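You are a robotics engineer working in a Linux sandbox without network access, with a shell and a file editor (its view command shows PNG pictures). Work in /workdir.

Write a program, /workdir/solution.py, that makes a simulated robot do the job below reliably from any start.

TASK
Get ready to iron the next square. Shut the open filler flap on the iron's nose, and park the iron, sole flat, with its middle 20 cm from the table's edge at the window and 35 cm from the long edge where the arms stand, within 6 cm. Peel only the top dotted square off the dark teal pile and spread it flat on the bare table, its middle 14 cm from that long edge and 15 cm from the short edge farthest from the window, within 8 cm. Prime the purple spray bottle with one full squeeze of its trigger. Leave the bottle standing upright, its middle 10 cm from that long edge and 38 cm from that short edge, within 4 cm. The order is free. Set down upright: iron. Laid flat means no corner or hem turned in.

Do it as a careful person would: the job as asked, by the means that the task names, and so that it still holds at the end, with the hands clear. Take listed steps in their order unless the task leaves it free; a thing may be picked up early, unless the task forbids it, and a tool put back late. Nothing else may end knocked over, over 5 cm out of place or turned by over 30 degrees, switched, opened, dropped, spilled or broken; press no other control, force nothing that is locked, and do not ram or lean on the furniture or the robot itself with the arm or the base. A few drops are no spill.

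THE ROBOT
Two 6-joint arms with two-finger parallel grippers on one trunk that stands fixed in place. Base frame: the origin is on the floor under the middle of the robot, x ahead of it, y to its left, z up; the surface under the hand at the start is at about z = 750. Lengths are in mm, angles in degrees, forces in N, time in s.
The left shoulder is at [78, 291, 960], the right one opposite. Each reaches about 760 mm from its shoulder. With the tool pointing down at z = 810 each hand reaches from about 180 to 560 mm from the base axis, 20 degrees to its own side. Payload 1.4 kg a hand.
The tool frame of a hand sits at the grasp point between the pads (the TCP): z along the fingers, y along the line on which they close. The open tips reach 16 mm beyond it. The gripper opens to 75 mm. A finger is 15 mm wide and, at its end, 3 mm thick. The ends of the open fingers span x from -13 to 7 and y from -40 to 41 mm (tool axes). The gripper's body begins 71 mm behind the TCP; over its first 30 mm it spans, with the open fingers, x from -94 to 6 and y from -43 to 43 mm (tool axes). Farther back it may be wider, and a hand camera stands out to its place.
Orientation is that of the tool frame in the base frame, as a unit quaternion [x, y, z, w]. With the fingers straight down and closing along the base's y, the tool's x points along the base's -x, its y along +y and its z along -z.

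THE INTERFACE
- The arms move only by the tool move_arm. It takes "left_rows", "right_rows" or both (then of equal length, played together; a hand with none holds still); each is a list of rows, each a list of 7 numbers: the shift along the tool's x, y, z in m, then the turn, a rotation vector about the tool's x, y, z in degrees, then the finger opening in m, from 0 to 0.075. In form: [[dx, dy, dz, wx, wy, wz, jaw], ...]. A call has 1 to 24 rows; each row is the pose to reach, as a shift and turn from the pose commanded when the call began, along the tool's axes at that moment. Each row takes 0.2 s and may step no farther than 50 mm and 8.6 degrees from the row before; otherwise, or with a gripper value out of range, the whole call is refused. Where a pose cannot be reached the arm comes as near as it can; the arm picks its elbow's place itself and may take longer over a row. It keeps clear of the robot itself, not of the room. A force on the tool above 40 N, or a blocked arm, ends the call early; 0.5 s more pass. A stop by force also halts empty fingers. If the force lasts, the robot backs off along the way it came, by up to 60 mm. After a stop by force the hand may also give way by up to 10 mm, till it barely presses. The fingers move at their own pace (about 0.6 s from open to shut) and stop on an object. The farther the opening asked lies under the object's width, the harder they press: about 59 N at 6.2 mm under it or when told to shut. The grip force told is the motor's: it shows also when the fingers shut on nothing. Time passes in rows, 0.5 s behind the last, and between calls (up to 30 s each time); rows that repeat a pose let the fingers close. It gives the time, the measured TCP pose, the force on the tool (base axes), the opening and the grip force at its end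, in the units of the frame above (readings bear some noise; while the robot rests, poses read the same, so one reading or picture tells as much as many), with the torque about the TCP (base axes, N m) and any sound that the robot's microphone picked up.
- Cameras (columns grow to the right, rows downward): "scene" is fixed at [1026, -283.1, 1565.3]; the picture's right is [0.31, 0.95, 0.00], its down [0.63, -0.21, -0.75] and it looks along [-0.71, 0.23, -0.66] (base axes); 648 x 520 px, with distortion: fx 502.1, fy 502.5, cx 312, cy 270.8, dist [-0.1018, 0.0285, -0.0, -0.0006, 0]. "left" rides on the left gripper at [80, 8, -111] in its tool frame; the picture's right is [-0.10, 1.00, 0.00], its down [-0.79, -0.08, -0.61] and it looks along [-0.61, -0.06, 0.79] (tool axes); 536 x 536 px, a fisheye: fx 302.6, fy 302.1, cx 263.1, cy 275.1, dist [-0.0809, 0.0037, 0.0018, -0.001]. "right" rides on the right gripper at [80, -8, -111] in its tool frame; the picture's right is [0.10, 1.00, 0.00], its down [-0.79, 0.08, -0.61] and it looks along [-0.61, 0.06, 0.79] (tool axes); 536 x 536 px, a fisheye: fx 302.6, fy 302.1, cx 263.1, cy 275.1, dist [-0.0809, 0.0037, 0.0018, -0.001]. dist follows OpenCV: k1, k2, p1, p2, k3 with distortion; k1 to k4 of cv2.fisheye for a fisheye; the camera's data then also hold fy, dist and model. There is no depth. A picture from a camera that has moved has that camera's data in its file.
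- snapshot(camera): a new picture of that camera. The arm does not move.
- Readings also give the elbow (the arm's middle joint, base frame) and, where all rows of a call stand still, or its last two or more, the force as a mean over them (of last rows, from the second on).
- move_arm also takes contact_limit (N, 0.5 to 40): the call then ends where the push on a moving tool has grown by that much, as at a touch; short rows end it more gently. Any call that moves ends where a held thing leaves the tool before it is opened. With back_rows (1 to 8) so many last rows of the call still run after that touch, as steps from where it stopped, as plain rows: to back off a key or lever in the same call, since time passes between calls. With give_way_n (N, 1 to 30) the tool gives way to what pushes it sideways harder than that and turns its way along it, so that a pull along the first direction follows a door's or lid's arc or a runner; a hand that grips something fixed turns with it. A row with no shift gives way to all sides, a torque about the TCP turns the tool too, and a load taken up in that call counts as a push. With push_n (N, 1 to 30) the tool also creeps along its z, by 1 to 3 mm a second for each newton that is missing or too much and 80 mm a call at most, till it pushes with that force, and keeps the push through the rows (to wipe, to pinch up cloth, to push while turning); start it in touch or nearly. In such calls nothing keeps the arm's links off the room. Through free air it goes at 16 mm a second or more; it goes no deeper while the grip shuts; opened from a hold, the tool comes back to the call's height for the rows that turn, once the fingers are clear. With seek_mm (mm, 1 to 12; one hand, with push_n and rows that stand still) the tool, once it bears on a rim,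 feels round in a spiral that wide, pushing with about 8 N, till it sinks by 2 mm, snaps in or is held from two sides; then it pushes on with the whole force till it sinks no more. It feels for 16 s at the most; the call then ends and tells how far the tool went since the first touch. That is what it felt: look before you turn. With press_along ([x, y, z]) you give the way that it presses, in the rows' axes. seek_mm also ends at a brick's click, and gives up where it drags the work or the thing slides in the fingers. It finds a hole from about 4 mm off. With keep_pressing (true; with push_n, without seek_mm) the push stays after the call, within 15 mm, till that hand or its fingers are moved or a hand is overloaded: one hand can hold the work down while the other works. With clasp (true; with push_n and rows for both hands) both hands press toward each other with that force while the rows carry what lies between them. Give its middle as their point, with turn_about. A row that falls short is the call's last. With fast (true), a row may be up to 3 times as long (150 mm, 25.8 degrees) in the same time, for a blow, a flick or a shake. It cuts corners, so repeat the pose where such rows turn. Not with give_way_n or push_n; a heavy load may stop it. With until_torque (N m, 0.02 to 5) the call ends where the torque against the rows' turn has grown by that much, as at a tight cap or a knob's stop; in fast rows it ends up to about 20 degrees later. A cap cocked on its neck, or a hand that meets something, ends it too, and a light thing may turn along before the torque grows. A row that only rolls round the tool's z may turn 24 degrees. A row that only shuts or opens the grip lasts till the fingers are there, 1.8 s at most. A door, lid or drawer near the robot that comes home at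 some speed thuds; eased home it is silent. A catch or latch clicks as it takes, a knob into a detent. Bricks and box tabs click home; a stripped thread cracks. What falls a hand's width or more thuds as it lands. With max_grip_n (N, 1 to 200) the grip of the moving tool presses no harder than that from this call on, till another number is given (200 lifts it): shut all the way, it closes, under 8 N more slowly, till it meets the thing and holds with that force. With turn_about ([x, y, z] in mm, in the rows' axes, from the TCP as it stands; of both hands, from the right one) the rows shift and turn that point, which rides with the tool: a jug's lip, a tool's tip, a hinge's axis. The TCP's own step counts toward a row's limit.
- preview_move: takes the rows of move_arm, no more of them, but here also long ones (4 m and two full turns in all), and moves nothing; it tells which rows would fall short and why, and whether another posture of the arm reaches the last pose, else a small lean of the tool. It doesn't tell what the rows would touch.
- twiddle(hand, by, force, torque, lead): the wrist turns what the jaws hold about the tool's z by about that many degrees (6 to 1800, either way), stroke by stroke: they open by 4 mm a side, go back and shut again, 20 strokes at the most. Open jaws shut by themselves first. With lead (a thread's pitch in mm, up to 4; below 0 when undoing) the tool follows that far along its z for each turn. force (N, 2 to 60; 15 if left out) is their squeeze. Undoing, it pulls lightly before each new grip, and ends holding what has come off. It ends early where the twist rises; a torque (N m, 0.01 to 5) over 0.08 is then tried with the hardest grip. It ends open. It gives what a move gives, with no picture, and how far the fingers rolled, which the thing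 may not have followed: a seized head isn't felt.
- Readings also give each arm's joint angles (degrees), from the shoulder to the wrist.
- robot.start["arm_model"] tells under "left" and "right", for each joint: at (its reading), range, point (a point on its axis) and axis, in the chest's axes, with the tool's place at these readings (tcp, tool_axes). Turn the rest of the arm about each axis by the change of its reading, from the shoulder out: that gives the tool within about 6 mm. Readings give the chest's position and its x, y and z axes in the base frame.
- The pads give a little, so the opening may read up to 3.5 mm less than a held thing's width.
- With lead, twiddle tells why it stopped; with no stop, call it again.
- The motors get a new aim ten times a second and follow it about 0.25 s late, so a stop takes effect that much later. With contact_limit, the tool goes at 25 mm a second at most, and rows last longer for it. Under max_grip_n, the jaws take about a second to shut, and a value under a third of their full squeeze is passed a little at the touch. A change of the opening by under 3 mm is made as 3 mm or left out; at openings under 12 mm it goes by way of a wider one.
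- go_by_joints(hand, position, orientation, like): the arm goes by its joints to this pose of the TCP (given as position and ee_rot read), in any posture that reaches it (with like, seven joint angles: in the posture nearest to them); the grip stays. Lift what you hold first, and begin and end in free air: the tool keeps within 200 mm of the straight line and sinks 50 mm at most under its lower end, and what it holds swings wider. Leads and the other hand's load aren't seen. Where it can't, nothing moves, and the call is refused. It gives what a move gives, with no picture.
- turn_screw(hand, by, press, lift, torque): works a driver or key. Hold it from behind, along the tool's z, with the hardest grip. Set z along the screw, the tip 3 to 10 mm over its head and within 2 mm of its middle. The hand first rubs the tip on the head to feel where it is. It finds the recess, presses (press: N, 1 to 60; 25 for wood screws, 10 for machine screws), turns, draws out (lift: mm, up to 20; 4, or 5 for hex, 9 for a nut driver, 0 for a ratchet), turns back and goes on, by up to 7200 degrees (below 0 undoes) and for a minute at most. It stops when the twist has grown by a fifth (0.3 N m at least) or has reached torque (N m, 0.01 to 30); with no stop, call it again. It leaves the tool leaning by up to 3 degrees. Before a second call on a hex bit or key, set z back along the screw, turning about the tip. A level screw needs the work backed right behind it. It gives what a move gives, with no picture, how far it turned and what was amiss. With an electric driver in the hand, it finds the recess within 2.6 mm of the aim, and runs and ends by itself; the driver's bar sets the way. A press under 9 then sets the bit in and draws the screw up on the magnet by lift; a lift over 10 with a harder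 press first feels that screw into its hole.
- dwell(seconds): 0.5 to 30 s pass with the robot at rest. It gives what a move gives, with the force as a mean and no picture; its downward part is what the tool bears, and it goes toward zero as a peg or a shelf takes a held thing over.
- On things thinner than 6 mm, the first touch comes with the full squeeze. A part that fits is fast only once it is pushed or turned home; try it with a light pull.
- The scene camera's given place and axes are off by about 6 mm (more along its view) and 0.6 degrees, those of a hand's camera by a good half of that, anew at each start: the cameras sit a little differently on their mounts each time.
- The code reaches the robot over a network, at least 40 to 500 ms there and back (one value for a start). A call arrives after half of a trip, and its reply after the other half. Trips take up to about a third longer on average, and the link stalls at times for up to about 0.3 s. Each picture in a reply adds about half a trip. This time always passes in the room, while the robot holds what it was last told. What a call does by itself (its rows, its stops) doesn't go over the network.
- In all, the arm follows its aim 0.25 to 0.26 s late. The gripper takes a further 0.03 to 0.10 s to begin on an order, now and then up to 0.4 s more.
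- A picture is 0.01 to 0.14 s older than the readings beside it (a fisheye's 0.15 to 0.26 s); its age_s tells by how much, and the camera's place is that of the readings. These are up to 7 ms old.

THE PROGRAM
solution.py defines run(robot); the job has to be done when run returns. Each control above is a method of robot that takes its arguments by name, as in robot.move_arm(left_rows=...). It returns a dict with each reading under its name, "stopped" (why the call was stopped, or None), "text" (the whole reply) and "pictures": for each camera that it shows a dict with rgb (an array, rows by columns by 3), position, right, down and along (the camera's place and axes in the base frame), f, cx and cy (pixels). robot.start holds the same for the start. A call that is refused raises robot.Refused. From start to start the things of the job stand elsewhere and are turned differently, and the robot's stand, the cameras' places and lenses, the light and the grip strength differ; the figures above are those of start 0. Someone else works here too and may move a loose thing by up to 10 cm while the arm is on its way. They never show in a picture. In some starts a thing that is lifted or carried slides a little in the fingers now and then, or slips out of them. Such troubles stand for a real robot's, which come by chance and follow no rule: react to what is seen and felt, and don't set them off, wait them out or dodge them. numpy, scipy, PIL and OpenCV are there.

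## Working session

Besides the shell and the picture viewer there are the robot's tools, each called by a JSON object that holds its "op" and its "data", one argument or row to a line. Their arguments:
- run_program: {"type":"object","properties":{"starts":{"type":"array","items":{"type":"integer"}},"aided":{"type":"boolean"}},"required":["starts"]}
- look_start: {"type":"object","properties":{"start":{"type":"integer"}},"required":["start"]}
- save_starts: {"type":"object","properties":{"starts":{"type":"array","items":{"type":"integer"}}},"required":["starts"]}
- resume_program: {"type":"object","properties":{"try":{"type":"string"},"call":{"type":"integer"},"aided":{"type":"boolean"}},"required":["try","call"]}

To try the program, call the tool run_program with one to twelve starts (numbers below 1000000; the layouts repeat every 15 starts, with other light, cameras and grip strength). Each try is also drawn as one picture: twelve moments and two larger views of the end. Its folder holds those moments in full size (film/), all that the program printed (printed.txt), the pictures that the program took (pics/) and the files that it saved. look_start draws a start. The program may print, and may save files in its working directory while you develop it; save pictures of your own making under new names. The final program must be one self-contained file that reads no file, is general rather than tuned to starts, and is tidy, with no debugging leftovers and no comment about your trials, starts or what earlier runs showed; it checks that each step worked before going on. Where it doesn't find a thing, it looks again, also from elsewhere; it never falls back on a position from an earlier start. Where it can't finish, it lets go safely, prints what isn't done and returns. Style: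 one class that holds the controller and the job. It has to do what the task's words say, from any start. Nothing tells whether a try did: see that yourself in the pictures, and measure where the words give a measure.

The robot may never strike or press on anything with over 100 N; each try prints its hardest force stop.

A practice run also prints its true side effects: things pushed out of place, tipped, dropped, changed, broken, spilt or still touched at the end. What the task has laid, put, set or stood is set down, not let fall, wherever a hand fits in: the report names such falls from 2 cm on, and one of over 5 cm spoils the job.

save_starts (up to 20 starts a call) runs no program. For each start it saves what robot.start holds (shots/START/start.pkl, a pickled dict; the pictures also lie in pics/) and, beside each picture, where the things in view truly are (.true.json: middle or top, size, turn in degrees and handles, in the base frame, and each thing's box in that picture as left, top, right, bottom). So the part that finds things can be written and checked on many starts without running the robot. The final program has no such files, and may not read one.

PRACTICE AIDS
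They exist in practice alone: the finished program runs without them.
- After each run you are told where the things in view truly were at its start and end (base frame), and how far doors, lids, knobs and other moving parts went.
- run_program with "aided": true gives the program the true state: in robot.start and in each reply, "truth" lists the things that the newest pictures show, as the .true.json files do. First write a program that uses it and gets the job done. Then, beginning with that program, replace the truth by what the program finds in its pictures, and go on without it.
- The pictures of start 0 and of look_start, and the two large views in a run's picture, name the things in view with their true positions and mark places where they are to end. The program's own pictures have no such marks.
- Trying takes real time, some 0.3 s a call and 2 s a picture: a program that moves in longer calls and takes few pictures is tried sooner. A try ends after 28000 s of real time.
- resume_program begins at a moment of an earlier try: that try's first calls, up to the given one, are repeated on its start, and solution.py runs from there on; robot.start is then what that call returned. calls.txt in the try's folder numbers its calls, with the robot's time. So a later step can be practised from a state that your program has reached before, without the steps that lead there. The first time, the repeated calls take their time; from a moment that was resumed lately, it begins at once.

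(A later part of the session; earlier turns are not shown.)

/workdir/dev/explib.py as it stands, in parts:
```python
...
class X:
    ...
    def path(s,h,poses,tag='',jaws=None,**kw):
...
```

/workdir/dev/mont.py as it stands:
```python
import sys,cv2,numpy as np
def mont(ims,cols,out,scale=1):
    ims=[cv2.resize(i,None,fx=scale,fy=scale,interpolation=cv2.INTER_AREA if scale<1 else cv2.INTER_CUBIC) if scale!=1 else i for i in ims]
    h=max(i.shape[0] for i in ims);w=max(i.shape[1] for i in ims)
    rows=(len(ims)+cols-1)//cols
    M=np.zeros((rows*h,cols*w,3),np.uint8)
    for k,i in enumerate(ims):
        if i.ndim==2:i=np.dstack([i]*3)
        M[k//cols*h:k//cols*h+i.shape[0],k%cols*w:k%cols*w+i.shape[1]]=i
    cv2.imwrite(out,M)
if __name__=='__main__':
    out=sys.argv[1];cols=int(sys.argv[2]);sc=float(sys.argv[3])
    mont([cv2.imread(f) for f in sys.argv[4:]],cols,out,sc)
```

{"op": "run_program", "data": {
  "starts": [0,3,13,4,1,9],
  "aided": true
}}

```text
start 0: the program ran to its end; ended at 175 s after 108 calls; force stops 0; side effects: none; picture: runs/007_start0/film.png
truly, at the start (base frame, mm): iron filler flap middle [400.0, -196.0, 874.0], turned to 78.2 degrees (shut 0.0, open 100.0); iron middle [334.0, -213.0, 813.0], turned -166.0 degrees; white table top [687.0, -75.0, 750.0], turned -90.0 degrees; top dotted square middle [516.0, 157.0, 755.0], its own corners [[378.0, 244.0, 754.0], [410.0, 43.0, 755.0], [650.0, 68.0, 755.0], [629.0, 275.0, 753.0]], 100% lying open; table front corner top [290.0, 400.0, 750.0], turned -90.0 degrees; small spray bottle trigger middle [333.0, 38.0, 930.0], turned to -0.0 degrees (shut 0.0, open 20.0); small spray bottle middle [327.0, 68.0, 862.0], turned 102.0 degrees; iron steam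 button middle [339.0, -220.0, 868.0], slid to -0.0 (shut 0.0, open 5.0); iron spray button middle [334.0, -204.0, 868.0], slid to -0.0 (shut 0.0, open 5.0); iron heat dial middle [292.0, -224.0, 815.0], turned to 0.0 degrees (shut 0.0, open 270.0); iron steam knob middle [362.0, -206.0, 867.0], turned to 0.0 degrees (shut 0.0, open 90.0); pale napkin middle [329.0, -264.0, 754.0], its own corners [[208.0, -172.0, 754.0], [220.0, -377.0, 755.0], [451.0, -357.0, 754.0], [436.0, -149.0, 754.0]], 100% lying open; dotted square middle [515.0, 163.0, 753.0], its own corners [[394.0, 265.0, 752.0], [413.0, 37.0, 754.0], [650.0, 62.0, 753.0], [603.0, 286.0, 752.0]], 100% lying open; dotted square middle [517.0, 155.0, 754.0], its own corners [[380.0, 243.0, 753.0], [410.0, 39.0, 754.0], [651.0, 63.0, 754.0], [628.0, 274.0, 752.0]], 100% lying open; dotted square middle [515.0, 162.0, 752.0], its own corners [[394.0, 266.0, 751.0], [417.0, 31.0, 752.0], [653.0, 62.0, 752.0], [598.0, 289.0, 751.0]], 100% lying open; dotted square middle [516.0, 152.0, 752.0], its own corners [[380.0, 243.0, 751.0], [408.0, 29.0, 752.0], [648.0, 60.0, 751.0], [627.0, 274.0, 751.0]], 100% lying open
truly, at the end (base frame, mm): iron filler flap middle [567.0, -499.0, 838.0], turned to -0.0 degrees (shut 0.0, open 100.0); iron middle [499.0, -499.0, 811.0], turned 180.0 degrees; white table top [687.0, -75.0, 750.0], turned -90.0 degrees; top dotted square middle [304.0, 423.0, 752.0], its own corners [[170.0, 490.0, 756.0], [195.0, 317.0, 751.0], [436.0, 333.0, 750.0], [413.0, 541.0, 750.0]], 98% lying open; table front corner top [290.0, 400.0, 750.0], turned -90.0 degrees; small spray bottle trigger middle [288.0, 166.0, 930.0], turned to -0.0 degrees (shut 0.0, open 20.0); small spray bottle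 middle [258.0, 172.0, 862.0], turned 169.0 degrees; iron spray button middle [502.0, -491.0, 867.0], slid to -0.0 (shut 0.0, open 5.0); iron steam button middle [502.0, -508.0, 867.0], slid to -0.0 (shut 0.0, open 5.0); iron heat dial middle [456.0, -499.0, 814.0], turned to 0.0 degrees (shut 0.0, open 270.0); iron steam knob middle [529.0, -499.0, 865.0], turned to 0.0 degrees (shut 0.0, open 90.0); pale napkin middle [329.0, -264.0, 755.0], its own corners [[208.0, -171.0, 754.0], [220.0, -377.0, 755.0], [451.0, -357.0, 754.0], [436.0, -149.0, 754.0]], 100% lying open; striped blanket middle [547.0, -356.0, 752.0], its own corners [[187.0, 0.0, 752.0], [223.0, -719.0, 747.0], [901.0, -711.0, 752.0], [884.0, 7.0, 752.0]], 100% lying open; dotted square middle [515.0, 166.0, 751.0], its own corners [[392.0, 269.0, 750.0], [416.0, 34.0, 751.0], [652.0, 68.0, 751.0], [599.0, 293.0, 750.0]], 100% lying open; dotted square middle [514.0, 163.0, 754.0], its own corners [[393.0, 264.0, 752.0], [413.0, 37.0, 754.0], [650.0, 63.0, 753.0], [602.0, 287.0, 752.0]], 100% lying open; dotted square middle [515.0, 162.0, 752.0], its own corners [[392.0, 265.0, 751.0], [417.0, 31.0, 752.0], [653.0, 62.0, 752.0], [596.0, 289.0, 751.0]], 100% lying open
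truly, parts that move: iron filler flap turns from 0 (shut) to 100 (open) degrees: 78.2 at the start, -0 to 78.2 on the way, -0 at the end; small spray bottle trigger turns from 0 (shut) to 20 (open) degrees: -0 at the start, -0 to 20 on the way, -0 at the end; iron steam button slides from 0 (shut) to 5 (open) mm: -0 at the start, -0 to -0 on the way, -0 at the end; iron spray button slides from 0 (shut) to 5 (open) mm: -0 at the start, -0 to -0 on the way, -0 at the end; iron heat dial turns from 0 (shut) to 270 (open) degrees: 0 at the start, 0 to 0 on the way, 0 at the end; iron steam knob turns from 0 (shut) to 90 (open) degrees: 0 at the start, 0 to 0 on the way, 0 at the end

start 3: the program ran to its end; ended at 211 s after 111 calls; force stops 0; side effects: none; picture: runs/007_start3/film.png
truly, at the start (base frame, mm): iron filler flap middle [508.0, -233.0, 875.0], turned to 78.3 degrees (shut 0.0, open 100.0); iron middle [466.0, -286.0, 812.0], turned -128.0 degrees; white table top [787.0, -25.0, 750.0], turned -90.0 degrees; top dotted square middle [616.0, 207.0, 755.0], its own corners [[478.0, 294.0, 754.0], [510.0, 93.0, 755.0], [750.0, 118.0, 755.0], [729.0, 325.0, 753.0]], 100% lying open; table front corner top [390.0, 450.0, 750.0], turned -90.0 degrees; small spray bottle trigger middle [285.0, 157.0, 930.0], turned to -0.0 degrees (shut 0.0, open 20.0); small spray bottle middle [307.0, 136.0, 862.0], turned -43.0 degrees; iron heat dial middle [439.0, -320.0, 814.0], turned to 0.0 degrees (shut 0.0, open 270.0); iron spray button middle [461.0, -279.0, 868.0], slid to -0.0 (shut 0.0, open 5.0); iron steam button middle [474.0, -289.0, 868.0], slid to -0.0 (shut 0.0, open 5.0); iron steam knob middle [484.0, -263.0, 867.0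], turned to 0.0 degrees (shut 0.0, open 90.0); pale napkin middle [430.0, -214.0, 754.0], its own corners [[312.0, -114.0, 754.0], [318.0, -324.0, 755.0], [545.0, -314.0, 756.0], [543.0, -105.0, 754.0]], 100% lying open; dotted square middle [616.0, 202.0, 752.0], its own corners [[480.0, 293.0, 751.0], [508.0, 79.0, 752.0], [748.0, 110.0, 751.0], [727.0, 324.0, 751.0]], 100% lying open; dotted square middle [615.0, 213.0, 753.0], its own corners [[494.0, 315.0, 752.0], [513.0, 87.0, 754.0], [750.0, 112.0, 753.0], [703.0, 336.0, 752.0]], 100% lying open; dotted square middle [617.0, 205.0, 754.0], its own corners [[480.0, 293.0, 753.0], [510.0, 89.0, 754.0], [751.0, 113.0, 754.0], [728.0, 324.0, 752.0]], 100% lying open; dotted square middle [615.0, 212.0, 752.0], its own corners [[494.0, 316.0, 751.0], [517.0, 81.0, 752.0], [753.0, 112.0, 752.0], [698.0, 339.0, 751.0]], 100% lying open
truly, at the end (base frame, mm): iron filler flap middle [658.0, -441.0, 838.0], turned to -0.0 degrees (shut 0.0, open 100.0); iron middle [591.0, -440.0, 811.0], turned 180.0 degrees; white table top [787.0, -25.0, 750.0], turned -90.0 degrees; top dotted square middle [607.0, 215.0, 756.0], its own corners [[481.0, 292.0, 758.0], [498.0, 106.0, 753.0], [738.0, 125.0, 756.0], [718.0, 332.0, 754.0]], 100% lying open; table front corner top [390.0, 450.0, 750.0], turned -90.0 degrees; small spray bottle trigger middle [306.0, 227.0, 930.0], turned to -0.0 degrees (shut 0.0, open 20.0); small spray bottle middle [337.0, 227.0, 862.0], turned -1.0 degrees; iron heat dial middle [547.0, -440.0, 814.0], turned to 0.0 degrees (shut 0.0, open 270.0); iron steam button middle [594.0, -449.0, 867.0], slid to -0.0 (shut 0.0, open 5.0); iron spray button middle [594.0, -432.0, 867.0], slid to -0.0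 (shut 0.0, open 5.0); iron steam knob middle [620.0, -441.0, 865.0], turned to 0.0 degrees (shut 0.0, open 90.0); dotted square middle [615.0, 216.0, 751.0], its own corners [[495.0, 316.0, 750.0], [515.0, 85.0, 751.0], [752.0, 117.0, 751.0], [701.0, 342.0, 750.0]], 100% lying open; dotted square middle [615.0, 213.0, 753.0], its own corners [[495.0, 312.0, 752.0], [513.0, 87.0, 754.0], [750.0, 112.0, 753.0], [703.0, 336.0, 752.0]], 100% lying open; dotted square middle [615.0, 212.0, 752.0], its own corners [[495.0, 312.0, 751.0], [517.0, 82.0, 752.0], [753.0, 112.0, 752.0], [698.0, 339.0, 751.0]], 100% lying open; dotted square middle [615.0, 206.0, 754.0], its own corners [[484.0, 293.0, 757.0], [507.0, 91.0, 754.0], [748.0, 115.0, 754.0], [726.0, 325.0, 754.0]], 100% lying open; pale napkin middle [430.0, -214.0, 755.0], its own corners [[312.0, -114.0, 754.0], [318.0, -324.0, 755.0], [546.0, -314.0, 754.0], [543.0, -106.0, 754.0]], 100% lying open
truly, parts that move: iron filler flap turns from 0 (shut) to 100 (open) degrees: 78.3 at the start, -0 to 78.3 on the way, -0 at the end; small spray bottle trigger turns from 0 (shut) to 20 (open) degrees: -0 at the start, -0 to 20 on the way, -0 at the end; iron heat dial turns from 0 (shut) to 270 (open) degrees: 0 at the start, 0 to 0 on the way, 0 at the end; iron spray button slides from 0 (shut) to 5 (open) mm: -0 at the start, -0 to -0 on the way, -0 at the end; iron steam button slides from 0 (shut) to 5 (open) mm: -0 at the start, -0 to -0 on the way, -0 at the end; iron steam knob turns from 0 (shut) to 90 (open) degrees: 0 at the start, 0 to 0 on the way, 0 at the end

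start 13: the program ran to its end; ended at 186 s after 113 calls; force stops 0; side effects: none; picture: runs/007_start13/film.png
truly, at the start (base frame, mm): iron filler flap middle [468.0, -190.0, 874.0], turned to 78.2 degrees (shut 0.0, open 100.0); iron middle [426.0, -244.0, 813.0], turned -127.0 degrees; white table top [737.0, -25.0, 750.0], turned -90.0 degrees; top dotted square middle [566.0, 207.0, 755.0], its own corners [[428.0, 294.0, 754.0], [460.0, 93.0, 755.0], [700.0, 118.0, 755.0], [679.0, 325.0, 753.0]], 100% lying open; table front corner top [340.0, 450.0, 750.0], turned -90.0 degrees; small spray bottle trigger middle [353.0, 145.0, 930.0], turned to -0.0 degrees (shut 0.0, open 20.0); small spray bottle middle [372.0, 121.0, 862.0], turned -52.0 degrees; iron heat dial middle [400.0, -279.0, 815.0], turned to 0.0 degrees (shut 0.0, open 270.0); iron steam button middle [435.0, -247.0, 868.0], slid to -0.0 (shut 0.0, open 5.0); iron spray button middle [421.0, -237.0, 868.0], slid to -0.0 (shut 0.0, open 5.0); iron steam knob middle [444.0, -221.0, 867.0], turned to 0.0 degrees (shut 0.0, open 90.0); pale napkin middle [381.0, -215.0, 754.0], its own corners [[265.0, -114.0, 754.0], [268.0, -324.0, 755.0], [497.0, -315.0, 754.0], [493.0, -107.0, 754.0]], 100% lying open; dotted square middle [565.0, 213.0, 753.0], its own corners [[444.0, 315.0, 752.0], [463.0, 87.0, 754.0], [700.0, 112.0, 753.0], [653.0, 336.0, 752.0]], 100% lying open; dotted square middle [567.0, 205.0, 754.0], its own corners [[430.0, 293.0, 753.0], [460.0, 89.0, 754.0], [701.0, 113.0, 754.0], [678.0, 324.0, 752.0]], 100% lying open; dotted square middle [566.0, 202.0, 752.0], its own corners [[430.0, 293.0, 751.0], [458.0, 79.0, 752.0], [698.0, 110.0, 751.0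], [677.0, 324.0, 751.0]], 100% lying open; dotted square middle [565.0, 212.0, 752.0], its own corners [[444.0, 316.0, 751.0], [467.0, 81.0, 752.0], [703.0, 112.0, 752.0], [648.0, 339.0, 751.0]], 100% lying open
truly, at the end (base frame, mm): iron filler flap middle [604.0, -449.0, 838.0], turned to -0.0 degrees (shut 0.0, open 100.0); iron middle [536.0, -448.0, 811.0], turned 179.0 degrees; white table top [737.0, -25.0, 750.0], turned -90.0 degrees; top dotted square middle [322.0, 460.0, 753.0], its own corners [[205.0, 549.0, 752.0], [194.0, 388.0, 751.0], [431.0, 345.0, 750.0], [446.0, 553.0, 750.0]], 94% lying open; table front corner top [340.0, 450.0, 750.0], turned -90.0 degrees; small spray bottle trigger middle [262.0, 227.0, 930.0], turned to -0.0 degrees (shut 0.0, open 20.0); small spray bottle middle [293.0, 225.0, 862.0], turned -5.0 degrees; iron steam button middle [539.0, -456.0, 867.0], slid to -0.0 (shut 0.0, open 5.0); iron spray button middle [539.0, -439.0, 867.0], slid to -0.0 (shut 0.0, open 5.0); iron heat dial middle [493.0, -447.0, 814.0], turned to 0.0 degrees (shut 0.0, open 270.0); iron steam knob middle [566.0, -448.0, 865.0], turned to 0.0 degrees (shut 0.0, open 90.0); pale napkin middle [381.0, -215.0, 755.0], its own corners [[264.0, -114.0, 754.0], [268.0, -324.0, 755.0], [497.0, -315.0, 754.0], [493.0, -106.0, 754.0]], 100% lying open; dotted square middle [565.0, 216.0, 751.0], its own corners [[443.0, 320.0, 750.0], [465.0, 85.0, 751.0], [702.0, 117.0, 751.0], [651.0, 342.0, 750.0]], 100% lying open; dotted square middle [565.0, 213.0, 754.0], its own corners [[444.0, 315.0, 752.0], [463.0, 87.0, 754.0], [700.0, 112.0, 753.0], [653.0, 336.0, 752.0]], 100% lying open; dotted square middle [565.0, 212.0, 752.0], its own corners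 [[443.0, 316.0, 751.0], [467.0, 82.0, 752.0], [703.0, 112.0, 752.0], [648.0, 339.0, 751.0]], 100% lying open; dotted square middle [565.0, 205.0, 754.0], its own corners [[430.0, 293.0, 753.0], [459.0, 89.0, 754.0], [700.0, 116.0, 754.0], [672.0, 326.0, 756.0]], 100% lying open
truly, parts that move: iron filler flap turns from 0 (shut) to 100 (open) degrees: 78.2 at the start, -0 to 78.2 on the way, -0 at the end; small spray bottle trigger turns from 0 (shut) to 20 (open) degrees: -0 at the start, -0 to 20 on the way, -0 at the end; iron heat dial turns from 0 (shut) to 270 (open) degrees: 0 at the start, 0 to 0 on the way, 0 at the end; iron steam button slides from 0 (shut) to 5 (open) mm: -0 at the start, -0 to -0 on the way, -0 at the end; iron spray button slides from 0 (shut) to 5 (open) mm: -0 at the start, -0 to -0 on the way, -0 at the end; iron steam knob turns from 0 (shut) to 90 (open) degrees: 0 at the start, 0 to 0 on the way, 0 at the end

start 4: the program ran to its end; ended at 164 s after 110 calls; force stops 0; side effects: none; picture: runs/007_start4/film.png
truly, at the start (base frame, mm): iron filler flap middle [396.0, -130.0, 874.0], turned to 78.4 degrees (shut 0.0, open 100.0); iron middle [384.0, -198.0, 813.0], turned -99.0 degrees; white table top [737.0, -75.0, 750.0], turned -90.0 degrees; top dotted square middle [566.0, 157.0, 755.0], its own corners [[428.0, 244.0, 754.0], [460.0, 43.0, 755.0], [700.0, 68.0, 755.0], [679.0, 275.0, 753.0]], 100% lying open; table front corner top [340.0, 400.0, 750.0], turned -90.0 degrees; small spray bottle trigger middle [308.0, 58.0, 930.0], turned to -0.0 degrees (shut 0.0, open 20.0); small spray bottle middle [336.0, 70.0, 862.0], turned 22.0 degrees; iron heat dial middle [377.0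, -241.0, 815.0], turned to 0.0 degrees (shut 0.0, open 270.0); iron spray button middle [377.0, -193.0, 868.0], slid to -0.0 (shut 0.0, open 5.0); iron steam button middle [394.0, -196.0, 868.0], slid to -0.0 (shut 0.0, open 5.0); pale napkin middle [394.0, -263.0, 755.0], its own corners [[274.0, -180.0, 755.0], [304.0, -366.0, 755.0], [507.0, -361.0, 754.0], [497.0, -151.0, 755.0]], 91% lying open; iron steam knob middle [390.0, -168.0, 866.0], turned to 0.0 degrees (shut 0.0, open 90.0); dotted square middle [565.0, 163.0, 753.0], its own corners [[444.0, 265.0, 752.0], [463.0, 37.0, 754.0], [700.0, 62.0, 753.0], [653.0, 286.0, 752.0]], 100% lying open; dotted square middle [565.0, 162.0, 752.0], its own corners [[444.0, 266.0, 751.0], [467.0, 31.0, 752.0], [703.0, 62.0, 752.0], [648.0, 289.0, 751.0]], 100% lying open; dotted square middle [567.0, 155.0, 754.0], its own corners [[430.0, 243.0, 753.0], [460.0, 39.0, 754.0], [701.0, 63.0, 754.0], [678.0, 274.0, 752.0]], 100% lying open; dotted square middle [566.0, 152.0, 752.0], its own corners [[430.0, 243.0, 751.0], [458.0, 29.0, 752.0], [698.0, 60.0, 751.0], [677.0, 274.0, 751.0]], 100% lying open
truly, at the end (base frame, mm): iron filler flap middle [605.0, -501.0, 838.0], turned to -0.0 degrees (shut 0.0, open 100.0); iron middle [537.0, -500.0, 811.0], turned 179.0 degrees; white table top [737.0, -75.0, 750.0], turned -90.0 degrees; top dotted square middle [563.0, 160.0, 755.0], its own corners [[433.0, 242.0, 755.0], [456.0, 47.0, 755.0], [695.0, 71.0, 755.0], [673.0, 278.0, 753.0]], 100% lying open; table front corner top [340.0, 400.0, 750.0], turned -90.0 degrees; small spray bottle trigger middle [253.0, 177.0, 930.0], turned to -0.0 degrees (shut 0.0, open 20.0); small spray bottle middle [284.0, 176.0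, 862.0], turned -3.0 degrees; iron spray button middle [541.0, -491.0, 867.0], slid to -0.0 (shut 0.0, open 5.0); iron steam button middle [540.0, -508.0, 867.0], slid to -0.0 (shut 0.0, open 5.0); iron heat dial middle [494.0, -499.0, 814.0], turned to 0.0 degrees (shut 0.0, open 270.0); iron steam knob middle [567.0, -500.0, 865.0], turned to 0.0 degrees (shut 0.0, open 90.0); pale napkin middle [393.0, -263.0, 755.0], its own corners [[272.0, -177.0, 755.0], [301.0, -368.0, 755.0], [507.0, -361.0, 754.0], [497.0, -151.0, 755.0]], 93% lying open; dotted square middle [566.0, 166.0, 751.0], its own corners [[444.0, 269.0, 750.0], [466.0, 34.0, 751.0], [702.0, 67.0, 751.0], [651.0, 292.0, 750.0]], 100% lying open; dotted square middle [565.0, 162.0, 753.0], its own corners [[445.0, 265.0, 752.0], [464.0, 37.0, 754.0], [700.0, 62.0, 753.0], [653.0, 286.0, 752.0]], 100% lying open; dotted square middle [565.0, 162.0, 752.0], its own corners [[444.0, 265.0, 751.0], [467.0, 31.0, 752.0], [703.0, 61.0, 752.0], [648.0, 289.0, 751.0]], 100% lying open; dotted square middle [567.0, 155.0, 754.0], its own corners [[431.0, 242.0, 753.0], [461.0, 38.0, 754.0], [701.0, 63.0, 754.0], [678.0, 274.0, 753.0]], 100% lying open
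truly, parts that move: iron filler flap turns from 0 (shut) to 100 (open) degrees: 78.4 at the start, -0 to 78.4 on the way, -0 at the end; small spray bottle trigger turns from 0 (shut) to 20 (open) degrees: -0 at the start, -0 to 20 on the way, -0 at the end; iron heat dial turns from 0 (shut) to 270 (open) degrees: 0 at the start, 0 to 0 on the way, 0 at the end; iron spray button slides from 0 (shut) to 5 (open) mm: -0 at the start, -0 to -0 on the way, -0 at the end; iron steam button slides from 0 (shut) to 5 (open) mm: -0 at the start, -0 to -0 on the way, -0 at the end; iron steam knob turns from 0 (shut) to 90 (open) degrees: 0 at the start, 0 to 0 on the way, 0 at the end

start 1: the program ran to its end; ended at 171 s after 108 calls; force stops 0; side effects: none; picture: runs/007_start1/film.png
truly, at the start (base frame, mm): iron filler flap middle [436.0, -172.0, 875.0], turned to 78.3 degrees (shut 0.0, open 100.0); iron middle [374.0, -200.0, 813.0], turned -156.0 degrees; white table top [788.0, 25.0, 750.0], turned -90.0 degrees; top dotted square middle [616.0, 257.0, 755.0], its own corners [[478.0, 344.0, 754.0], [510.0, 143.0, 755.0], [750.0, 168.0, 755.0], [729.0, 375.0, 753.0]], 100% lying open; table front corner top [390.0, 500.0, 750.0], turned -90.0 degrees; small spray bottle trigger middle [376.0, 206.0, 930.0], turned to -0.0 degrees (shut 0.0, open 20.0); small spray bottle middle [407.0, 211.0, 862.0], turned 9.0 degrees; iron steam button middle [380.0, -207.0, 868.0], slid to -0.0 (shut 0.0, open 5.0); iron heat dial middle [335.0, -218.0, 814.0], turned to 0.0 degrees (shut 0.0, open 270.0); iron spray button middle [373.0, -191.0, 868.0], slid to -0.0 (shut 0.0, open 5.0); iron steam knob middle [401.0, -188.0, 867.0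], turned to 0.0 degrees (shut 0.0, open 90.0); pale napkin middle [428.0, -184.0, 755.0], its own corners [[296.0, -107.0, 754.0], [342.0, -310.0, 756.0], [558.0, -263.0, 754.0], [521.0, -57.0, 754.0]], 100% lying open; dotted square middle [616.0, 252.0, 752.0], its own corners [[480.0, 343.0, 751.0], [508.0, 129.0, 752.0], [748.0, 160.0, 751.0], [727.0, 374.0, 751.0]], 100% lying open; dotted square middle [615.0, 263.0, 753.0], its own corners [[494.0, 365.0, 752.0], [513.0, 137.0, 754.0], [750.0, 162.0, 753.0], [703.0, 386.0, 752.0]], 100% lying open; dotted square middle [617.0, 255.0, 754.0], its own corners [[481.0, 343.0, 753.0], [510.0, 139.0, 754.0], [751.0, 163.0, 754.0], [728.0, 374.0, 752.0]], 100% lying open; dotted square middle [615.0, 262.0, 752.0], its own corners [[494.0, 366.0, 751.0], [517.0, 131.0, 752.0], [753.0, 162.0, 752.0], [698.0, 389.0, 751.0]], 100% lying open
truly, at the end (base frame, mm): iron filler flap middle [663.0, -397.0, 838.0], turned to -0.0 degrees (shut 0.0, open 100.0); iron middle [596.0, -397.0, 811.0], turned 180.0 degrees; white table top [788.0, 25.0, 750.0], turned -90.0 degrees; top dotted square middle [383.0, 526.0, 755.0], its own corners [[252.0, 565.0, 750.0], [272.0, 448.0, 751.0], [514.0, 437.0, 750.0], [460.0, 637.0, 750.0]], 80% lying open; table front corner top [390.0, 500.0, 750.0], turned -90.0 degrees; small spray bottle trigger middle [309.0, 271.0, 930.0], turned to -0.0 degrees (shut 0.0, open 20.0); small spray bottle middle [340.0, 269.0, 862.0], turned -3.0 degrees; iron heat dial middle [553.0, -396.0, 814.0], turned to 0.0 degrees (shut 0.0, open 270.0); iron steam button middle [599.0, -405.0, 867.0], slid to -0.0 (shut 0.0, open 5.0); iron spray button middle [599.0, -388.0, 867.0], slid to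 -0.0 (shut 0.0, open 5.0); iron steam knob middle [626.0, -397.0, 865.0], turned to 0.0 degrees (shut 0.0, open 90.0); dotted square middle [615.0, 266.0, 751.0], its own corners [[493.0, 370.0, 750.0], [515.0, 136.0, 751.0], [751.0, 167.0, 751.0], [701.0, 392.0, 750.0]], 100% lying open; dotted square middle [615.0, 263.0, 754.0], its own corners [[494.0, 366.0, 752.0], [513.0, 138.0, 754.0], [749.0, 162.0, 753.0], [703.0, 386.0, 752.0]], 100% lying open; dotted square middle [615.0, 262.0, 752.0], its own corners [[493.0, 366.0, 751.0], [516.0, 132.0, 752.0], [752.0, 162.0, 752.0], [698.0, 389.0, 751.0]], 100% lying open; dotted square middle [617.0, 255.0, 754.0], its own corners [[481.0, 344.0, 753.0], [510.0, 140.0, 754.0], [750.0, 164.0, 754.0], [728.0, 374.0, 754.0]], 100% lying open; dotted square middle [617.0, 254.0, 753.0], its own corners [[479.0, 345.0, 751.0], [510.0, 133.0, 753.0], [752.0, 160.0, 753.0], [728.0, 375.0, 751.0]], 100% lying open
truly, parts that move: iron filler flap turns from 0 (shut) to 100 (open) degrees: 78.3 at the start, -0 to 78.3 on the way, -0 at the end; small spray bottle trigger turns from 0 (shut) to 20 (open) degrees: -0 at the start, -0 to 20 on the way, -0 at the end; iron steam button slides from 0 (shut) to 5 (open) mm: -0 at the start, -0 to -0 on the way, -0 at the end; iron heat dial turns from 0 (shut) to 270 (open) degrees: 0 at the start, 0 to 0 on the way, 0 at the end; iron spray button slides from 0 (shut) to 5 (open) mm: -0 at the start, -0 to -0 on the way, -0 at the end; iron steam knob turns from 0 (shut) to 90 (open) degrees: 0 at the start, 0 to 0 on the way, 0 at the end

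start 9: the program ran to its end; ended at 159 s after 110 calls; force stops 0; side effects: none; picture: runs/007_start9/film.png
truly, at the start (base frame, mm): iron filler flap middle [465.0, -151.0, 875.0], turned to 78.2 degrees (shut 0.0, open 100.0); iron middle [438.0, -213.0, 813.0], turned -114.0 degrees; white table top [738.0, 25.0, 750.0], turned -90.0 degrees; top dotted square middle [566.0, 258.0, 755.0], its own corners [[428.0, 344.0, 754.0], [460.0, 143.0, 755.0], [700.0, 168.0, 755.0], [679.0, 375.0, 753.0]], 100% lying open; table front corner top [340.0, 500.0, 750.0], turned -90.0 degrees; small spray bottle trigger middle [218.0, 182.0, 930.0], turned to -0.0 degrees (shut 0.0, open 20.0); small spray bottle middle [243.0, 200.0, 862.0], turned 36.0 degrees; iron spray button middle [431.0, -207.0, 868.0], slid to -0.0 (shut 0.0, open 5.0); iron steam button middle [447.0, -214.0, 868.0], slid to -0.0 (shut 0.0, open 5.0); iron heat dial middle [420.0, -253.0, 814.0], turned to 0.0 degrees (shut 0.0, open 270.0); iron steam knob middle [450.0, -186.0, 867.0], turned to 0.0 degrees (shut 0.0, open 90.0); pale napkin middle [381.0, -165.0, 754.0], its own corners [[264.0, -65.0, 754.0], [268.0, -274.0, 755.0], [497.0, -265.0, 754.0], [494.0, -56.0, 754.0]], 100% lying open; dotted square middle [565.0, 263.0, 753.0], its own corners [[444.0, 365.0, 752.0], [463.0, 137.0, 754.0], [700.0, 162.0, 753.0], [653.0, 386.0, 752.0]], 100% lying open; dotted square middle [567.0, 255.0, 754.0], its own corners [[430.0, 343.0, 753.0], [460.0, 139.0, 754.0], [701.0, 163.0, 754.0], [678.0, 374.0, 752.0]], 100% lying open; dotted square middle [566.0, 252.0, 752.0], its own corners [[429.0, 343.0, 751.0], [458.0, 129.0, 752.0], [698.0, 160.0, 751.0],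 [677.0, 374.0, 751.0]], 100% lying open; dotted square middle [565.0, 262.0, 752.0], its own corners [[444.0, 366.0, 751.0], [467.0, 132.0, 752.0], [703.0, 162.0, 752.0], [648.0, 389.0, 751.0]], 100% lying open
truly, at the end (base frame, mm): iron filler flap middle [607.0, -400.0, 838.0], turned to -0.0 degrees (shut 0.0, open 100.0); iron middle [539.0, -399.0, 811.0], turned 179.0 degrees; white table top [738.0, 25.0, 750.0], turned -90.0 degrees; top dotted square middle [331.0, 506.0, 755.0], its own corners [[201.0, 562.0, 751.0], [262.0, 425.0, 752.0], [436.0, 400.0, 750.0], [446.0, 608.0, 750.0]], 81% lying open; table front corner top [340.0, 500.0, 750.0], turned -90.0 degrees; small spray bottle trigger middle [260.0, 269.0, 930.0], turned to -0.0 degrees (shut 0.0, open 20.0); small spray bottle middle [291.0, 270.0, 862.0], turned 1.0 degrees; iron steam button middle [542.0, -407.0, 867.0], slid to -0.0 (shut 0.0, open 5.0); iron spray button middle [543.0, -390.0, 867.0], slid to -0.0 (shut 0.0, open 5.0); iron heat dial middle [496.0, -398.0, 814.0], turned to 0.0 degrees (shut 0.0, open 270.0); iron steam knob middle [569.0, -399.0, 865.0], turned to 0.0 degrees (shut 0.0, open 90.0); dotted square middle [565.0, 266.0, 751.0], its own corners [[443.0, 370.0, 750.0], [465.0, 135.0, 751.0], [702.0, 167.0, 751.0], [651.0, 392.0, 750.0]], 100% lying open; dotted square middle [565.0, 263.0, 754.0], its own corners [[444.0, 365.0, 752.0], [463.0, 137.0, 754.0], [700.0, 162.0, 753.0], [653.0, 386.0, 752.0]], 100% lying open; dotted square middle [565.0, 262.0, 752.0], its own corners [[444.0, 366.0, 751.0], [467.0, 132.0, 752.0], [703.0, 162.0, 752.0], [648.0, 389.0, 751.0]], 100% lying open; dotted square middle [565.0, 256.0, 755.0], its own corners [[430.0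, 343.0, 752.0], [458.0, 141.0, 755.0], [699.0, 165.0, 754.0], [673.0, 375.0, 756.0]], 100% lying open; dotted square middle [567.0, 253.0, 753.0], its own corners [[429.0, 345.0, 751.0], [460.0, 133.0, 753.0], [702.0, 160.0, 753.0], [678.0, 375.0, 751.0]], 100% lying open
truly, parts that move: iron filler flap turns from 0 (shut) to 100 (open) degrees: 78.2 at the start, -0 to 78.2 on the way, -0 at the end; small spray bottle trigger turns from 0 (shut) to 20 (open) degrees: -0 at the start, -0 to 20 on the way, -0 at the end; iron spray button slides from 0 (shut) to 5 (open) mm: -0 at the start, -0 to -0 on the way, -0 at the end; iron steam button slides from 0 (shut) to 5 (open) mm: -0 at the start, -0 to -0 on the way, -0 at the end; iron heat dial turns from 0 (shut) to 270 (open) degrees: 0 at the start, 0 to 0 on the way, 0 at the end; iron steam knob turns from 0 (shut) to 90 (open) degrees: 0 at the start, 0 to 0 on the way, 0 at the end
```

```bash
cd /workdir; for s in 0 3 13 4 1 9; do echo "== $s $(grep variant runs/007_start$s/notes.txt)"; grep -A40 '>> peel' runs/007_start$s/notes.txt | sed 's/er flap.*top/top/; s/; bottle.*//' | cut -c1-150 | tail -n +7; done
```

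```text
== 0 variant {}
#82 t138 l n5 [437.3 216.7 784.4  -0.1   0.9] miss [ 3.  1.  4. -0.  1.] F [ 0. -1.  2.] w 30.1 0  
#83 t140 l n2 [434.5 216.3 779.1  -0.2   0.1] miss [ 3.  1.  3. -0.  1.] F [-0.  0.  2.] w 30.1 0  
#84 t142 l n7 [434.4 215.7 770.   -0.2   0.2] miss [ 3.  1. -6. -0.  1.] F [ 1. -1.  5.] w 30.1 0 {'push_n': 3} 
#85 t149 l n7 [434.6 216.1 769.5  -0.2   0.1] miss [ 3.  1. -6. -0.  1.] F [2. 0. 7.] w 1.9 20 {'push_n': 3} 
#86 pic left top [511, 164, 756] z773.0 open0.94
#87 t150 l n3 [425.  217.5 782.7   0.1  -2.4] miss [ -9.   2. -22.   0.  -2.] F [ 0. -0. -5.] w 1.9 20  
#88 t152 l n2 [436.8 214.  805.7  -0.1   0.6] miss [ 3. -2.  1. -0.  1.] F [ 6. -1. -2.] w 1.9 20  
#89 pic left top [506, 168, 762] z800.0 open0.89
#90 t154 l n4 [415.7 242.8 833.8   0.    1.2] miss [ 6. -5.  3.  0.  1.] F [ 4. -1. -1.] w 1.9 20  
#91 t155 l n2 [407.4 247.6 832.3   0.3  -0.3] miss [ 4. -5.  4.  0.  1.] F [ 0. -1. -2.] w 1.9 20  
#92 pic scene top [477, 200, 772] z825.0 open0.82
#93 t159 l n15 [231.9 478.2 837.6   0.1   0.8] miss [ 5. -3.  7.  0.  1.] F [ 2.  0. -1.] w 1.9 20  
#94 t160 l n2 [227.9 480.3 834.3  -0.2   0.8] miss [ 6. -4. 10. -0.  2.] F [-0. -2.  0.] w 1.9 20  
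#95 pic scene top [296, 436, 769] z826.0 open0.78
#96 t162 l n6 [231.6 480.9 783.4   0.1   1.5] miss [ 5. -0. 11.  0.  1.] F [0. 2. 2.] w 1.9 20  
#97 t163 l n3 [226.4 478.1 770.6   0.1   0.3] miss [ 4. -3. 10.  0.  2.] F [-0.  0.  1.] w 1.9 20  
#98 pic left top [301, 430, 752] z767.0 open0.9
#99 pic scene top [301, 430, 752] z767.0 open0.9
#100 t166 l n6 [226.8 478.3 770.    0.1   0.3] miss [ 5. -3.  9.  0.  2.] F [-2. -1.  6.] w 1.9 20 {'push_n': 3} 
#101 t168 l n5 [226.9 481.7 769.8   0.   -0. ] miss [5. 1. 9. 0. 1.] F [0. 0. 7.] w 44.5 0 {'push_n': 3} 
#102 pic left top [305, 423, 752] z769.0 open0.97
#103 t170 l n5 [222.5 474.7 822.5   0.   -0.8] miss [-4. -6. -9.  0. -1.] F [ 0. -0. -4.] w 44.5 0  
#104 t171 l n2 [228.1 481.3 830.1   0.1   0.1] miss [ 1.  0. -1.  0.  0.] F [ 0. -1. -2.] w 44.5 0  
#105 pic left top [304, 423, 752] z763.0 open0.98
#106 t174 l n7 [330.2 412.8 980.5  -0.2   1.1] miss [ 2.  2.  1. -0.  1.] F [-5. -1. -3.] w 74.6 0  
#107 pic left top [304, 423, 752] z763.0 open0.98
#108 pic scene top [304, 423, 752] z763.0 open0.98
<< peel_square None
== 3 variant {'heading': 45}
#86 t167 l n5 [526.6 276.3 786.3  44.8   1. ] miss [ 3.  0.  6. -0.  1.] F [-3. -0.  1.] w 30.4 0  
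#87 t169 l n2 [523.7 274.6 778.6  44.9  -0.3] miss [ 2. -1.  5. -0.  1.] F [-5. -1.  1.] w 30.4 0  
#88 t171 l n7 [524.2 274.4 770.4  44.9  -0.2] miss [ 3. -2. -3. -0.  1.] F [4. 0. 4.] w 30.4 0 {'push_n': 3} 
#89 t178 l n7 [524.6 273.5 769.8  44.9  -0.3] miss [ 3. -2. -4. -0.  1.] F [-1.  1.  6.] w 1.7 0 {'push_n': 3} 
#90 pic left top [607, 215, 756] z774.0 open0.96
#91 t181 l n3 [517.4 275.6 779.9  45.   -1.3] miss [ -7.  -1. -25.  -0.  -1.] F [ 7. -0. -1.] w 0.0 42  
#92 t182 l n2 [524.1 276.6 804.5  45.   -0.1] miss [ 0.  0. -1.  0. -0.] F [-1. -1. -2.] w 0.0 42  
#93 pic left top [607, 215, 756] z770.0 open1.0
#94 t185 l n4 [499.2 308.6 831.8  45.3   0.1] miss [ 1. -0.  1.  0.  0.] F [11. -0. -0.] w 0.0 42  
#95 pic scene top [607, 215, 756] z770.0 open1.0
#96 t190 l n15 [311.8 549.1 836.2  45.4   0.1] miss [4. 2. 5. 0. 0.] F [ 0. -1.  0.] w 0.0 41  
#97 pic scene top [607, 215, 756] z770.0 open1.0
#98 t192 l n6 [314.9 552.1 782.7  45.3   1.4] miss [ 7.  5. 11.  0.  1.] F [-0. -0.  2.] w 0.0 41  
#99 t194 l n3 [306.4 544.4 770.3  45.   -0.4] miss [5. 2. 9. 0. 1.] F [-3. -2.  1.] w 0.0 42  
#100 pic left top [607, 215, 756] z770.0 open1.0
#101 pic scene top [607, 215, 756] z770.0 open1.0
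#102 t198 l n6 [306.4 544.1 767.6  45.   -0.5] miss [5. 2. 6. 0. 1.] F [-3. -3.  4.] w 0.0 42 {'push_n': 3} 
#103 t200 l n5 [319.3 532.8 769.2  44.7  -0.5] miss [18. -9.  8.  0.  1.] F [ 3. -3.  7.] w 44.7 0 {'push_n': 3} 
#104 pic left top [607, 215, 756] z770.0 open1.0
#105 t203 l n5 [294.2 554.4 814.5  45.3  -1. ] miss [-14.   7. -17.   0.  -1.] F [ 0. -1. -2.] w 45.2 0  
#106 t204 l n2 [304.7 549.7 830.7  45.   -0.2] miss [-3.  3. -0. -0. -0.] F [-1. -0. -2.] w 45.2 0  
#107 pic left top [607, 215, 756] z770.0 open1.0
#108 t208 l n8 [414.3 477.6 986.6   0.3   1.2] miss [2. 4. 7. 0. 1.] F [-2.  1. -1.] w 75.1 0  
#109 t209 l n3 [411.9 473.9 978.   -0.1  -0.3] miss [2. 5. 5. 0. 1.] F [3. 2. 1.] w 75.1 0  
#110 pic left top [607, 215, 756] z770.0 open1.0
#111 pic scene top [607, 215, 756] z770.0 open1.0
<< peel_square None
== 13 variant {'heading': -45}
#88 t150 l n5 [478.  264.3 787.9 -45.5   0.7] miss [ 4.  0.  8. -0.  1.] F [ 1. -0.  2.] w 30.0 0  
#89 t151 l n2 [474.4 263.1 778.4 -44.8   0. ] miss [ 3. -0.  6. -0.  1.] F [-1.  1.  2.] w 30.0 0  
#90 t153 l n7 [474.8 262.9 771.1 -44.8   0.1] miss [ 4. -0. -1. -0.  1.] F [ 1. -1.  5.] w 30.0 0 {'push_n': 3} 
#91 t160 l n7 [475.3 264.1 770.4 -44.8  -0.1] miss [ 4.  1. -2. -0.  1.] F [-5.  1.  7.] w 1.8 18 {'push_n': 3} 
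#92 pic left top [561, 211, 756] z776.0 open0.95
#93 t162 l n3 [465.5 265.7 778.7 -44.7  -2.2] miss [ -9.   2. -26.   0.  -2.] F [ 1.  0. -3.] w 1.6 19  
#94 t163 l n2 [477.2 263.1 808.2 -45.3   0.6] miss [ 3. -1.  3. -0.  1.] F [-6.  1. -1.] w 1.6 18  
#95 pic left top [556, 213, 763] z805.0 open0.93
#96 t165 l n4 [454.5 293.5 835.9 -45.2   0.9] miss [ 5. -3.  5. -0.  1.] F [ 6. -1. -1.] w 1.6 19  
#97 pic scene top [528, 239, 772] z832.0 open0.85
#98 t169 l n15 [268.3 530.1 838.6 -45.2   1.2] miss [ 4. -3.  8. -0.  1.] F [ 2.  1. -1.] w 1.6 19  
#99 t170 l n2 [267.4 532.7 835.9 -45.3   0.6] miss [ 7. -2. 13. -0.  2.] F [ 1. -1.  1.] w 1.6 19  
#100 pic scene top [327, 468, 768] z832.0 open0.82
#101 t173 l n6 [270.1 533.3 786.6 -45.3   1.2] miss [ 6.  1. 15. -0.  1.] F [0. 0. 0.] w 1.6 18  
#102 t174 l n3 [265.8 531.5 770.9 -45.3   0.5] miss [ 7. -1. 13. -1.  2.] F [0. 0. 2.] w 1.6 18  
#103 pic left top [326, 465, 753] z774.0 open0.88
#104 pic scene top [326, 465, 753] z774.0 open0.88
#105 t177 l n6 [266.5 532.2 768.7 -45.3   0.5] miss [ 8.  0. 11. -1.  2.] F [-1. -1.  6.] w 1.8 19 {'push_n': 3} 
#106 t179 l n5 [272.8 540.3 769.9 -45.3  -0.2] miss [14.  8. 13. -1.  1.] F [ 0. -0.  6.] w 45.2 0 {'push_n': 3} 
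#107 pic left top [324, 463, 753] z774.0 open0.9
#108 t181 l n5 [252.9 521.9 815.6 -45.   -0.2] miss [-11. -11. -15.   0.  -0.] F [ 1. -1. -3.] w 45.2 0  
#109 t182 l n2 [264.2 532.5 830.6 -45.    0.3] miss [-0. -0. -0. -0.  0.] F [ 1. -1. -2.] w 45.2 0  
#110 pic left top [322, 460, 753] z772.0 open0.94
#111 t185 l n8 [367.9 466.2 985.6   0.2   1.1] miss [2. 1. 6. 0. 1.] F [-2.  0. -0.] w 75.0 0  
#112 pic left top [322, 460, 753] z772.0 open0.94
#113 pic scene top [322, 460, 753] z772.0 open0.94
<< peel_square None
== 4 variant {'heading': 45, 'inset': (55, 72), 'jaw': 22}
#85 t135 l n5 [487.9 206.4 783.9  44.9   0.5] miss [ 2.  0.  4. -0.  1.] F [ 0. -0.  2.] w 21.8 0  
#86 t136 l n2 [486.1 206.2 780.4  45.1   0.1] miss [ 3.  0.  4. -0.  1.] F [ 0. -1.  2.] w 21.8 0  
#87 t138 l n7 [486.4 206.  769.6  44.9   0.1] miss [ 3. -0. -6. -0.  1.] F [-1. -0.  5.] w 21.8 0 {'push_n': 3} 
#88 t141 l n7 [486.  206.2 768.7  44.9  -0. ] miss [ 3.  0. -7. -0.  1.] F [-3.  1.  5.] w 0.0 40 {'push_n': 3} 
#89 pic left top [563, 159, 756] z767.0 open0.98
#90 t143 l n3 [479.8 207.1 782.3  44.8  -1.3] miss [ -6.   1. -23.  -0.  -1.] F [-4.  1. -2.] w 0.0 39  
#91 t144 l n2 [486.8 206.7 805.8  45.    0.3] miss [1. 0. 1. 0. 0.] F [ 6. -0. -1.] w 0.0 40  
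#92 pic left top [563, 160, 755] z764.0 open1.0
#93 t146 l n4 [462.6 235.8 832.9  45.3   0.3] miss [ 2. -3.  2.  0.  0.] F [ 6. -1. -0.] w 0.0 40  
#94 pic scene top [563, 160, 755] z764.0 open1.0
#95 t149 l n15 [277.7 473.7 835.9  45.6   0.4] miss [ 4. -1.  5.  1.  0.] F [3. 3. 0.] w 0.0 39  
#96 pic scene top [563, 160, 755] z764.0 open1.0
#97 t151 l n6 [278.9 475.  782.   45.5   1.4] miss [ 5.  1. 10.  0.  1.] F [-1. -1.  2.] w 0.0 39  
#98 t152 l n2 [274.2 472.7 772.   44.8   0. ] miss [ 5. -1. 10.  0.  1.] F [ 0. -0.  1.] w 0.0 39  
#99 pic left top [563, 160, 755] z764.0 open1.0
#100 pic scene top [563, 160, 755] z764.0 open1.0
#101 t155 l n6 [274.7 473.2 767.4  44.8   0.1] miss [ 6. -1.  5.  0.  2.] F [ 1. -0.  5.] w 0.0 40 {'push_n': 3} 
#102 t157 l n5 [286.9 462.4 769.1  44.9  -0. ] miss [ 18. -11.   7.   0.   1.] F [ 3. -4.  7.] w 44.6 0 {'push_n': 3} 
#103 pic left top [563, 160, 755] z764.0 open1.0
#104 t159 l n5 [258.1 479.3 816.9  44.7  -1.3] miss [-16.   5. -14.  -0.  -1.] F [ 0. -1. -3.] w 45.1 0  
#105 t160 l n2 [272.4 478.3 831.7  45.2  -0.1] miss [-2.  4.  1.  0. -0.] F [-0.  1. -2.] w 45.1 0  
#106 pic left top [563, 160, 755] z764.0 open1.0
#107 t162 l n8 [362.  419.7 985.6   0.7   1. ] miss [0. 6. 6. 1. 1.] F [-5. -1. -2.] w 75.0 0  
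#108 t163 l n3 [364.6 413.3 983.1  -0.4   0.5] miss [3. 5. 9. 0. 1.] F [-1.  0.  2.] w 75.0 0  
#109 pic left top [563, 160, 755] z764.0 open1.0
#110 pic scene top [563, 160, 755] z764.0 open1.0
<< peel_square None
== 1 variant {'heading': 0, 'inset': (55, 72), 'jaw': 40, 'push': 2}
#84 t132 l n5 [544.7 302.4 787.6  -0.5   5.6] miss [ 4. -0.  7. -0.  1.] F [5. 1. 2.] w 39.4 0  
#85 t133 l n2 [537.9 303.5 774.6   0.2   4.6] miss [ 2.  1.  2. -0.  0.] F [ 6. -1.  2.] w 39.4 0  
#86 t134 l n2 [537.2 302.4 777.2   0.1   4.3] miss [-2.  1. -1. -0. -1.] F [-5.  1. -1.] w 39.4 0  
#87 t136 l n2 [541.3 302.2 781.7  -0.2   5. ] miss [-1.  0.  0. -0. -1.] F [-4.  0. -1.] w 39.4 0  
#88 t138 l n7 [545.8 302.7 770.7  -0.1   5.8] miss [  4.   1. -11.  -0.   0.] F [-3.  0.  3.] w 39.4 0 {'push_n': 2} 
#89 t144 l n7 [547.6 302.1 769.7  -0.2   5.9] miss [  5.   0. -12.  -0.   0.] F [-4. -0.  5.] w 2.0 14 {'push_n': 2} 
#90 pic left top [613, 263, 757] z776.0 open0.94
#91 t146 l n3 [536.  303.  778.2  -0.2   3.8] miss [ -4.   1. -27.  -0.  -1.] F [11.  0. -2.] w 2.0 14  
#92 t147 l n2 [539.6 302.8 805.    0.1   4.7] miss [-1.  0. -0.  0. -0.] F [ 1. -0. -2.] w 2.0 14  
#93 pic left top [602, 266, 764] z801.0 open0.88
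#94 t149 l n4 [515.5 331.9 834.2   0.    4.9] miss [ 1. -3.  3.  0. -0.] F [ 5. -1. -0.] w 2.0 15  
#95 pic scene top [573, 298, 775] z829.0 open0.77
#96 t153 l n15 [327.8 566.4 838.1   0.5   5.1] miss [ 1. -4.  7.  1.  0.] F [-1. -1. -0.] w 2.0 14  
#97 pic scene top [385, 536, 774] z833.0 open0.7
#98 t155 l n6 [331.3 571.  787.2   0.3   5.9] miss [ 5.  1. 15.  0.  1.] F [0. 0. 2.] w 2.0 14  
#99 t156 l n3 [327.  568.9 771.   -0.    5.4] miss [ 5.  0. 14.  0.  1.] F [-1. -1.  1.] w 2.0 14  
#100 pic left top [384, 537, 754] z777.0 open0.73
#101 pic scene top [384, 537, 754] z777.0 open0.73
#102 t159 l n6 [326.5 568.8 769.6   0.1   5.3] miss [ 4. -0. 12.  0.  1.] F [-2. -2.  5.] w 2.0 14 {'push_n': 3} 
#103 t166 l n5 [328.7 574.3 770.    0.    5.6] miss [ 6.  5. 13.  0.  1.] F [-1. -1.  5.] w 45.5 0 {'push_n': 3} 
#104 pic left top [384, 531, 754] z777.0 open0.79
#105 t168 l n5 [320.  560.6 813.7  -0.2   3.7] miss [ -7.  -9. -18.  -0.  -1.] F [-0.  0. -2.] w 45.5 0  
#106 t169 l n2 [327.8 570.2 831.3  -0.2   5. ] miss [ 1.  0.  0. -0. -0.] F [ 2.  1. -1.] w 45.5 0  
#107 pic left top [383, 526, 755] z780.0 open0.8
#108 t171 l n7 [409.2 518.5 977.3  -0.1   1.7] miss [-6.  7. -3. -0.  2.] F [-11.  -6.  -5.] w 75.1 0  left hand out of reach, approached as far as th
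Traceback (most recent call last):
  File "solution.py", line 1017, in dev_run
    try: body(job,spy)
         ~~~~^^^^^^^^^
  File "solution.py", line 1024, in body
    j.place_bottle(); j.wait_aside('left'); j.shut_flap(); j.park_iron(); j.prime_bottle(); j.wait_aside('right'); j.peel_square(**v)
                                                                                                                   ~~~~~~~~~~~~~^^^^^
  File "solution.py", line 1011, in g
    r=f(*a,**k); spy.note('<<',name,r if not isinstance(r,list) else ''); return r
  File "solution.py", line 969, in peel_square
== 9 variant {'heading': -45, 'inset': (55, 72), 'jaw': 22, 'push': 5}
#85 t130 l n5 [497.4 301.8 785.6 -45.6   0.6] miss [ 3.  2.  6. -1.  1.] F [-0.  1.  2.] w 22.4 0  
#86 t131 l n2 [492.8 299.6 778.7 -45.1  -0.1] miss [ 1.  2.  4. -1.  0.] F [-1.  1.  2.] w 22.4 0  
#87 t133 l n7 [494.2 299.4 770.6 -45.2  -0.2] miss [ 3.  2. -4. -1.  0.] F [1. 0. 5.] w 22.4 0 {'push_n': 5} 
#88 t136 l n7 [494.8 300.1 770.  -45.   -0.1] miss [ 3.  2. -4. -1.  0.] F [-3.  0.  7.] w 1.0 52 {'push_n': 5} 
#89 pic left top [558, 259, 757] z779.0 open0.93
#90 t138 l n3 [484.7 298.6 775.2 -45.2  -1.8] miss [-10.  -1. -30.  -0.  -2.] F [ 3.  1. -2.] w 0.7 52  
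#91 t139 l n2 [499.2 297.3 809.  -45.    0.7] miss [ 5. -2.  4. -0.  1.] F [-2.  1. -1.] w 0.7 52  
#92 pic left top [557, 257, 764] z805.0 open0.87
#93 t140 l n4 [475.1 329.8 834.4 -44.8   0.6] miss [ 6. -2.  3.  0.  1.] F [ 5. -1. -1.] w 0.7 52  
#94 pic scene top [526, 284, 774] z829.0 open0.73
#95 t144 l n15 [289.2 568.  840.4 -44.6   0.7] miss [ 4. -1.  9.  0.  1.] F [ 2.  2. -0.] w 0.7 52  
#96 t145 l n2 [286.6 568.6 833.4 -45.2   0.6] miss [ 6. -1. 12.  0.  1.] F [1. 1. 2.] w 0.7 52  
#97 pic scene top [337, 516, 768] z826.0 open0.63
#98 t147 l n6 [291.3 570.8 785.9 -45.    1.2] miss [ 7.  2. 14. -0.  1.] F [1. 0. 2.] w 0.7 52  
#99 t149 l n3 [285.6 568.  771.9 -44.9   0.3] miss [ 7.  1. 14.  0.  2.] F [-0.  0.  2.] w 0.7 52  
#100 pic left top [336, 514, 755] z779.0 open0.76
#101 pic scene top [336, 514, 755] z779.0 open0.76
#102 t151 l n6 [286.  568.9 769.9 -44.9   0.3] miss [ 8.  2. 12.  0.  1.] F [-1. -0.  5.] w 0.7 52 {'push_n': 3} 
#103 t153 l n5 [290.2 574.8 770.9 -45.   -0.4] miss [12.  8. 13. -0.  1.] F [0. 1. 6.] w 44.5 0 {'push_n': 3} 
#104 pic left top [334, 510, 754] z777.0 open0.8
#105 t155 l n5 [275.8 558.4 814.6 -44.9  -0.1] miss [ -9. -11. -16.   0.  -0.] F [ 0.  2. -3.] w 44.5 0  
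#106 t156 l n2 [286.8 567.6 830.8 -44.8   0.5] miss [ 2. -1. -0.  0.  0.] F [ 1.  2. -1.] w 44.5 0  
#107 pic left top [331, 506, 755] z780.0 open0.81
#108 t158 l n8 [374.5 514.5 984.6  -0.3   0.9] miss [ 2.  2.  5. -0.  1.] F [-4. -2. -2.] w 74.5 0  
#109 pic left top [331, 506, 755] z780.0 open0.81
#110 pic scene top [331, 506, 755] z780.0 open0.81
<< peel_square None
```

```bash
cd /workdir; python3 - <<'E'
import glob,cv2,sys
sys.path.insert(0,'dev')
from mont import mont
ims=[]
for s in (0,13,9):
    f=sorted(glob.glob(f'runs/007_start{s}/pics/*left.png'))[-6:]
    ims+=[cv2.imread(x)[20:380,70:470] for x in (f[0],f[2],f[4],f[5])]
mont(ims,4,'out/m1.png',1.1)
E
```

```text
(no output)
```

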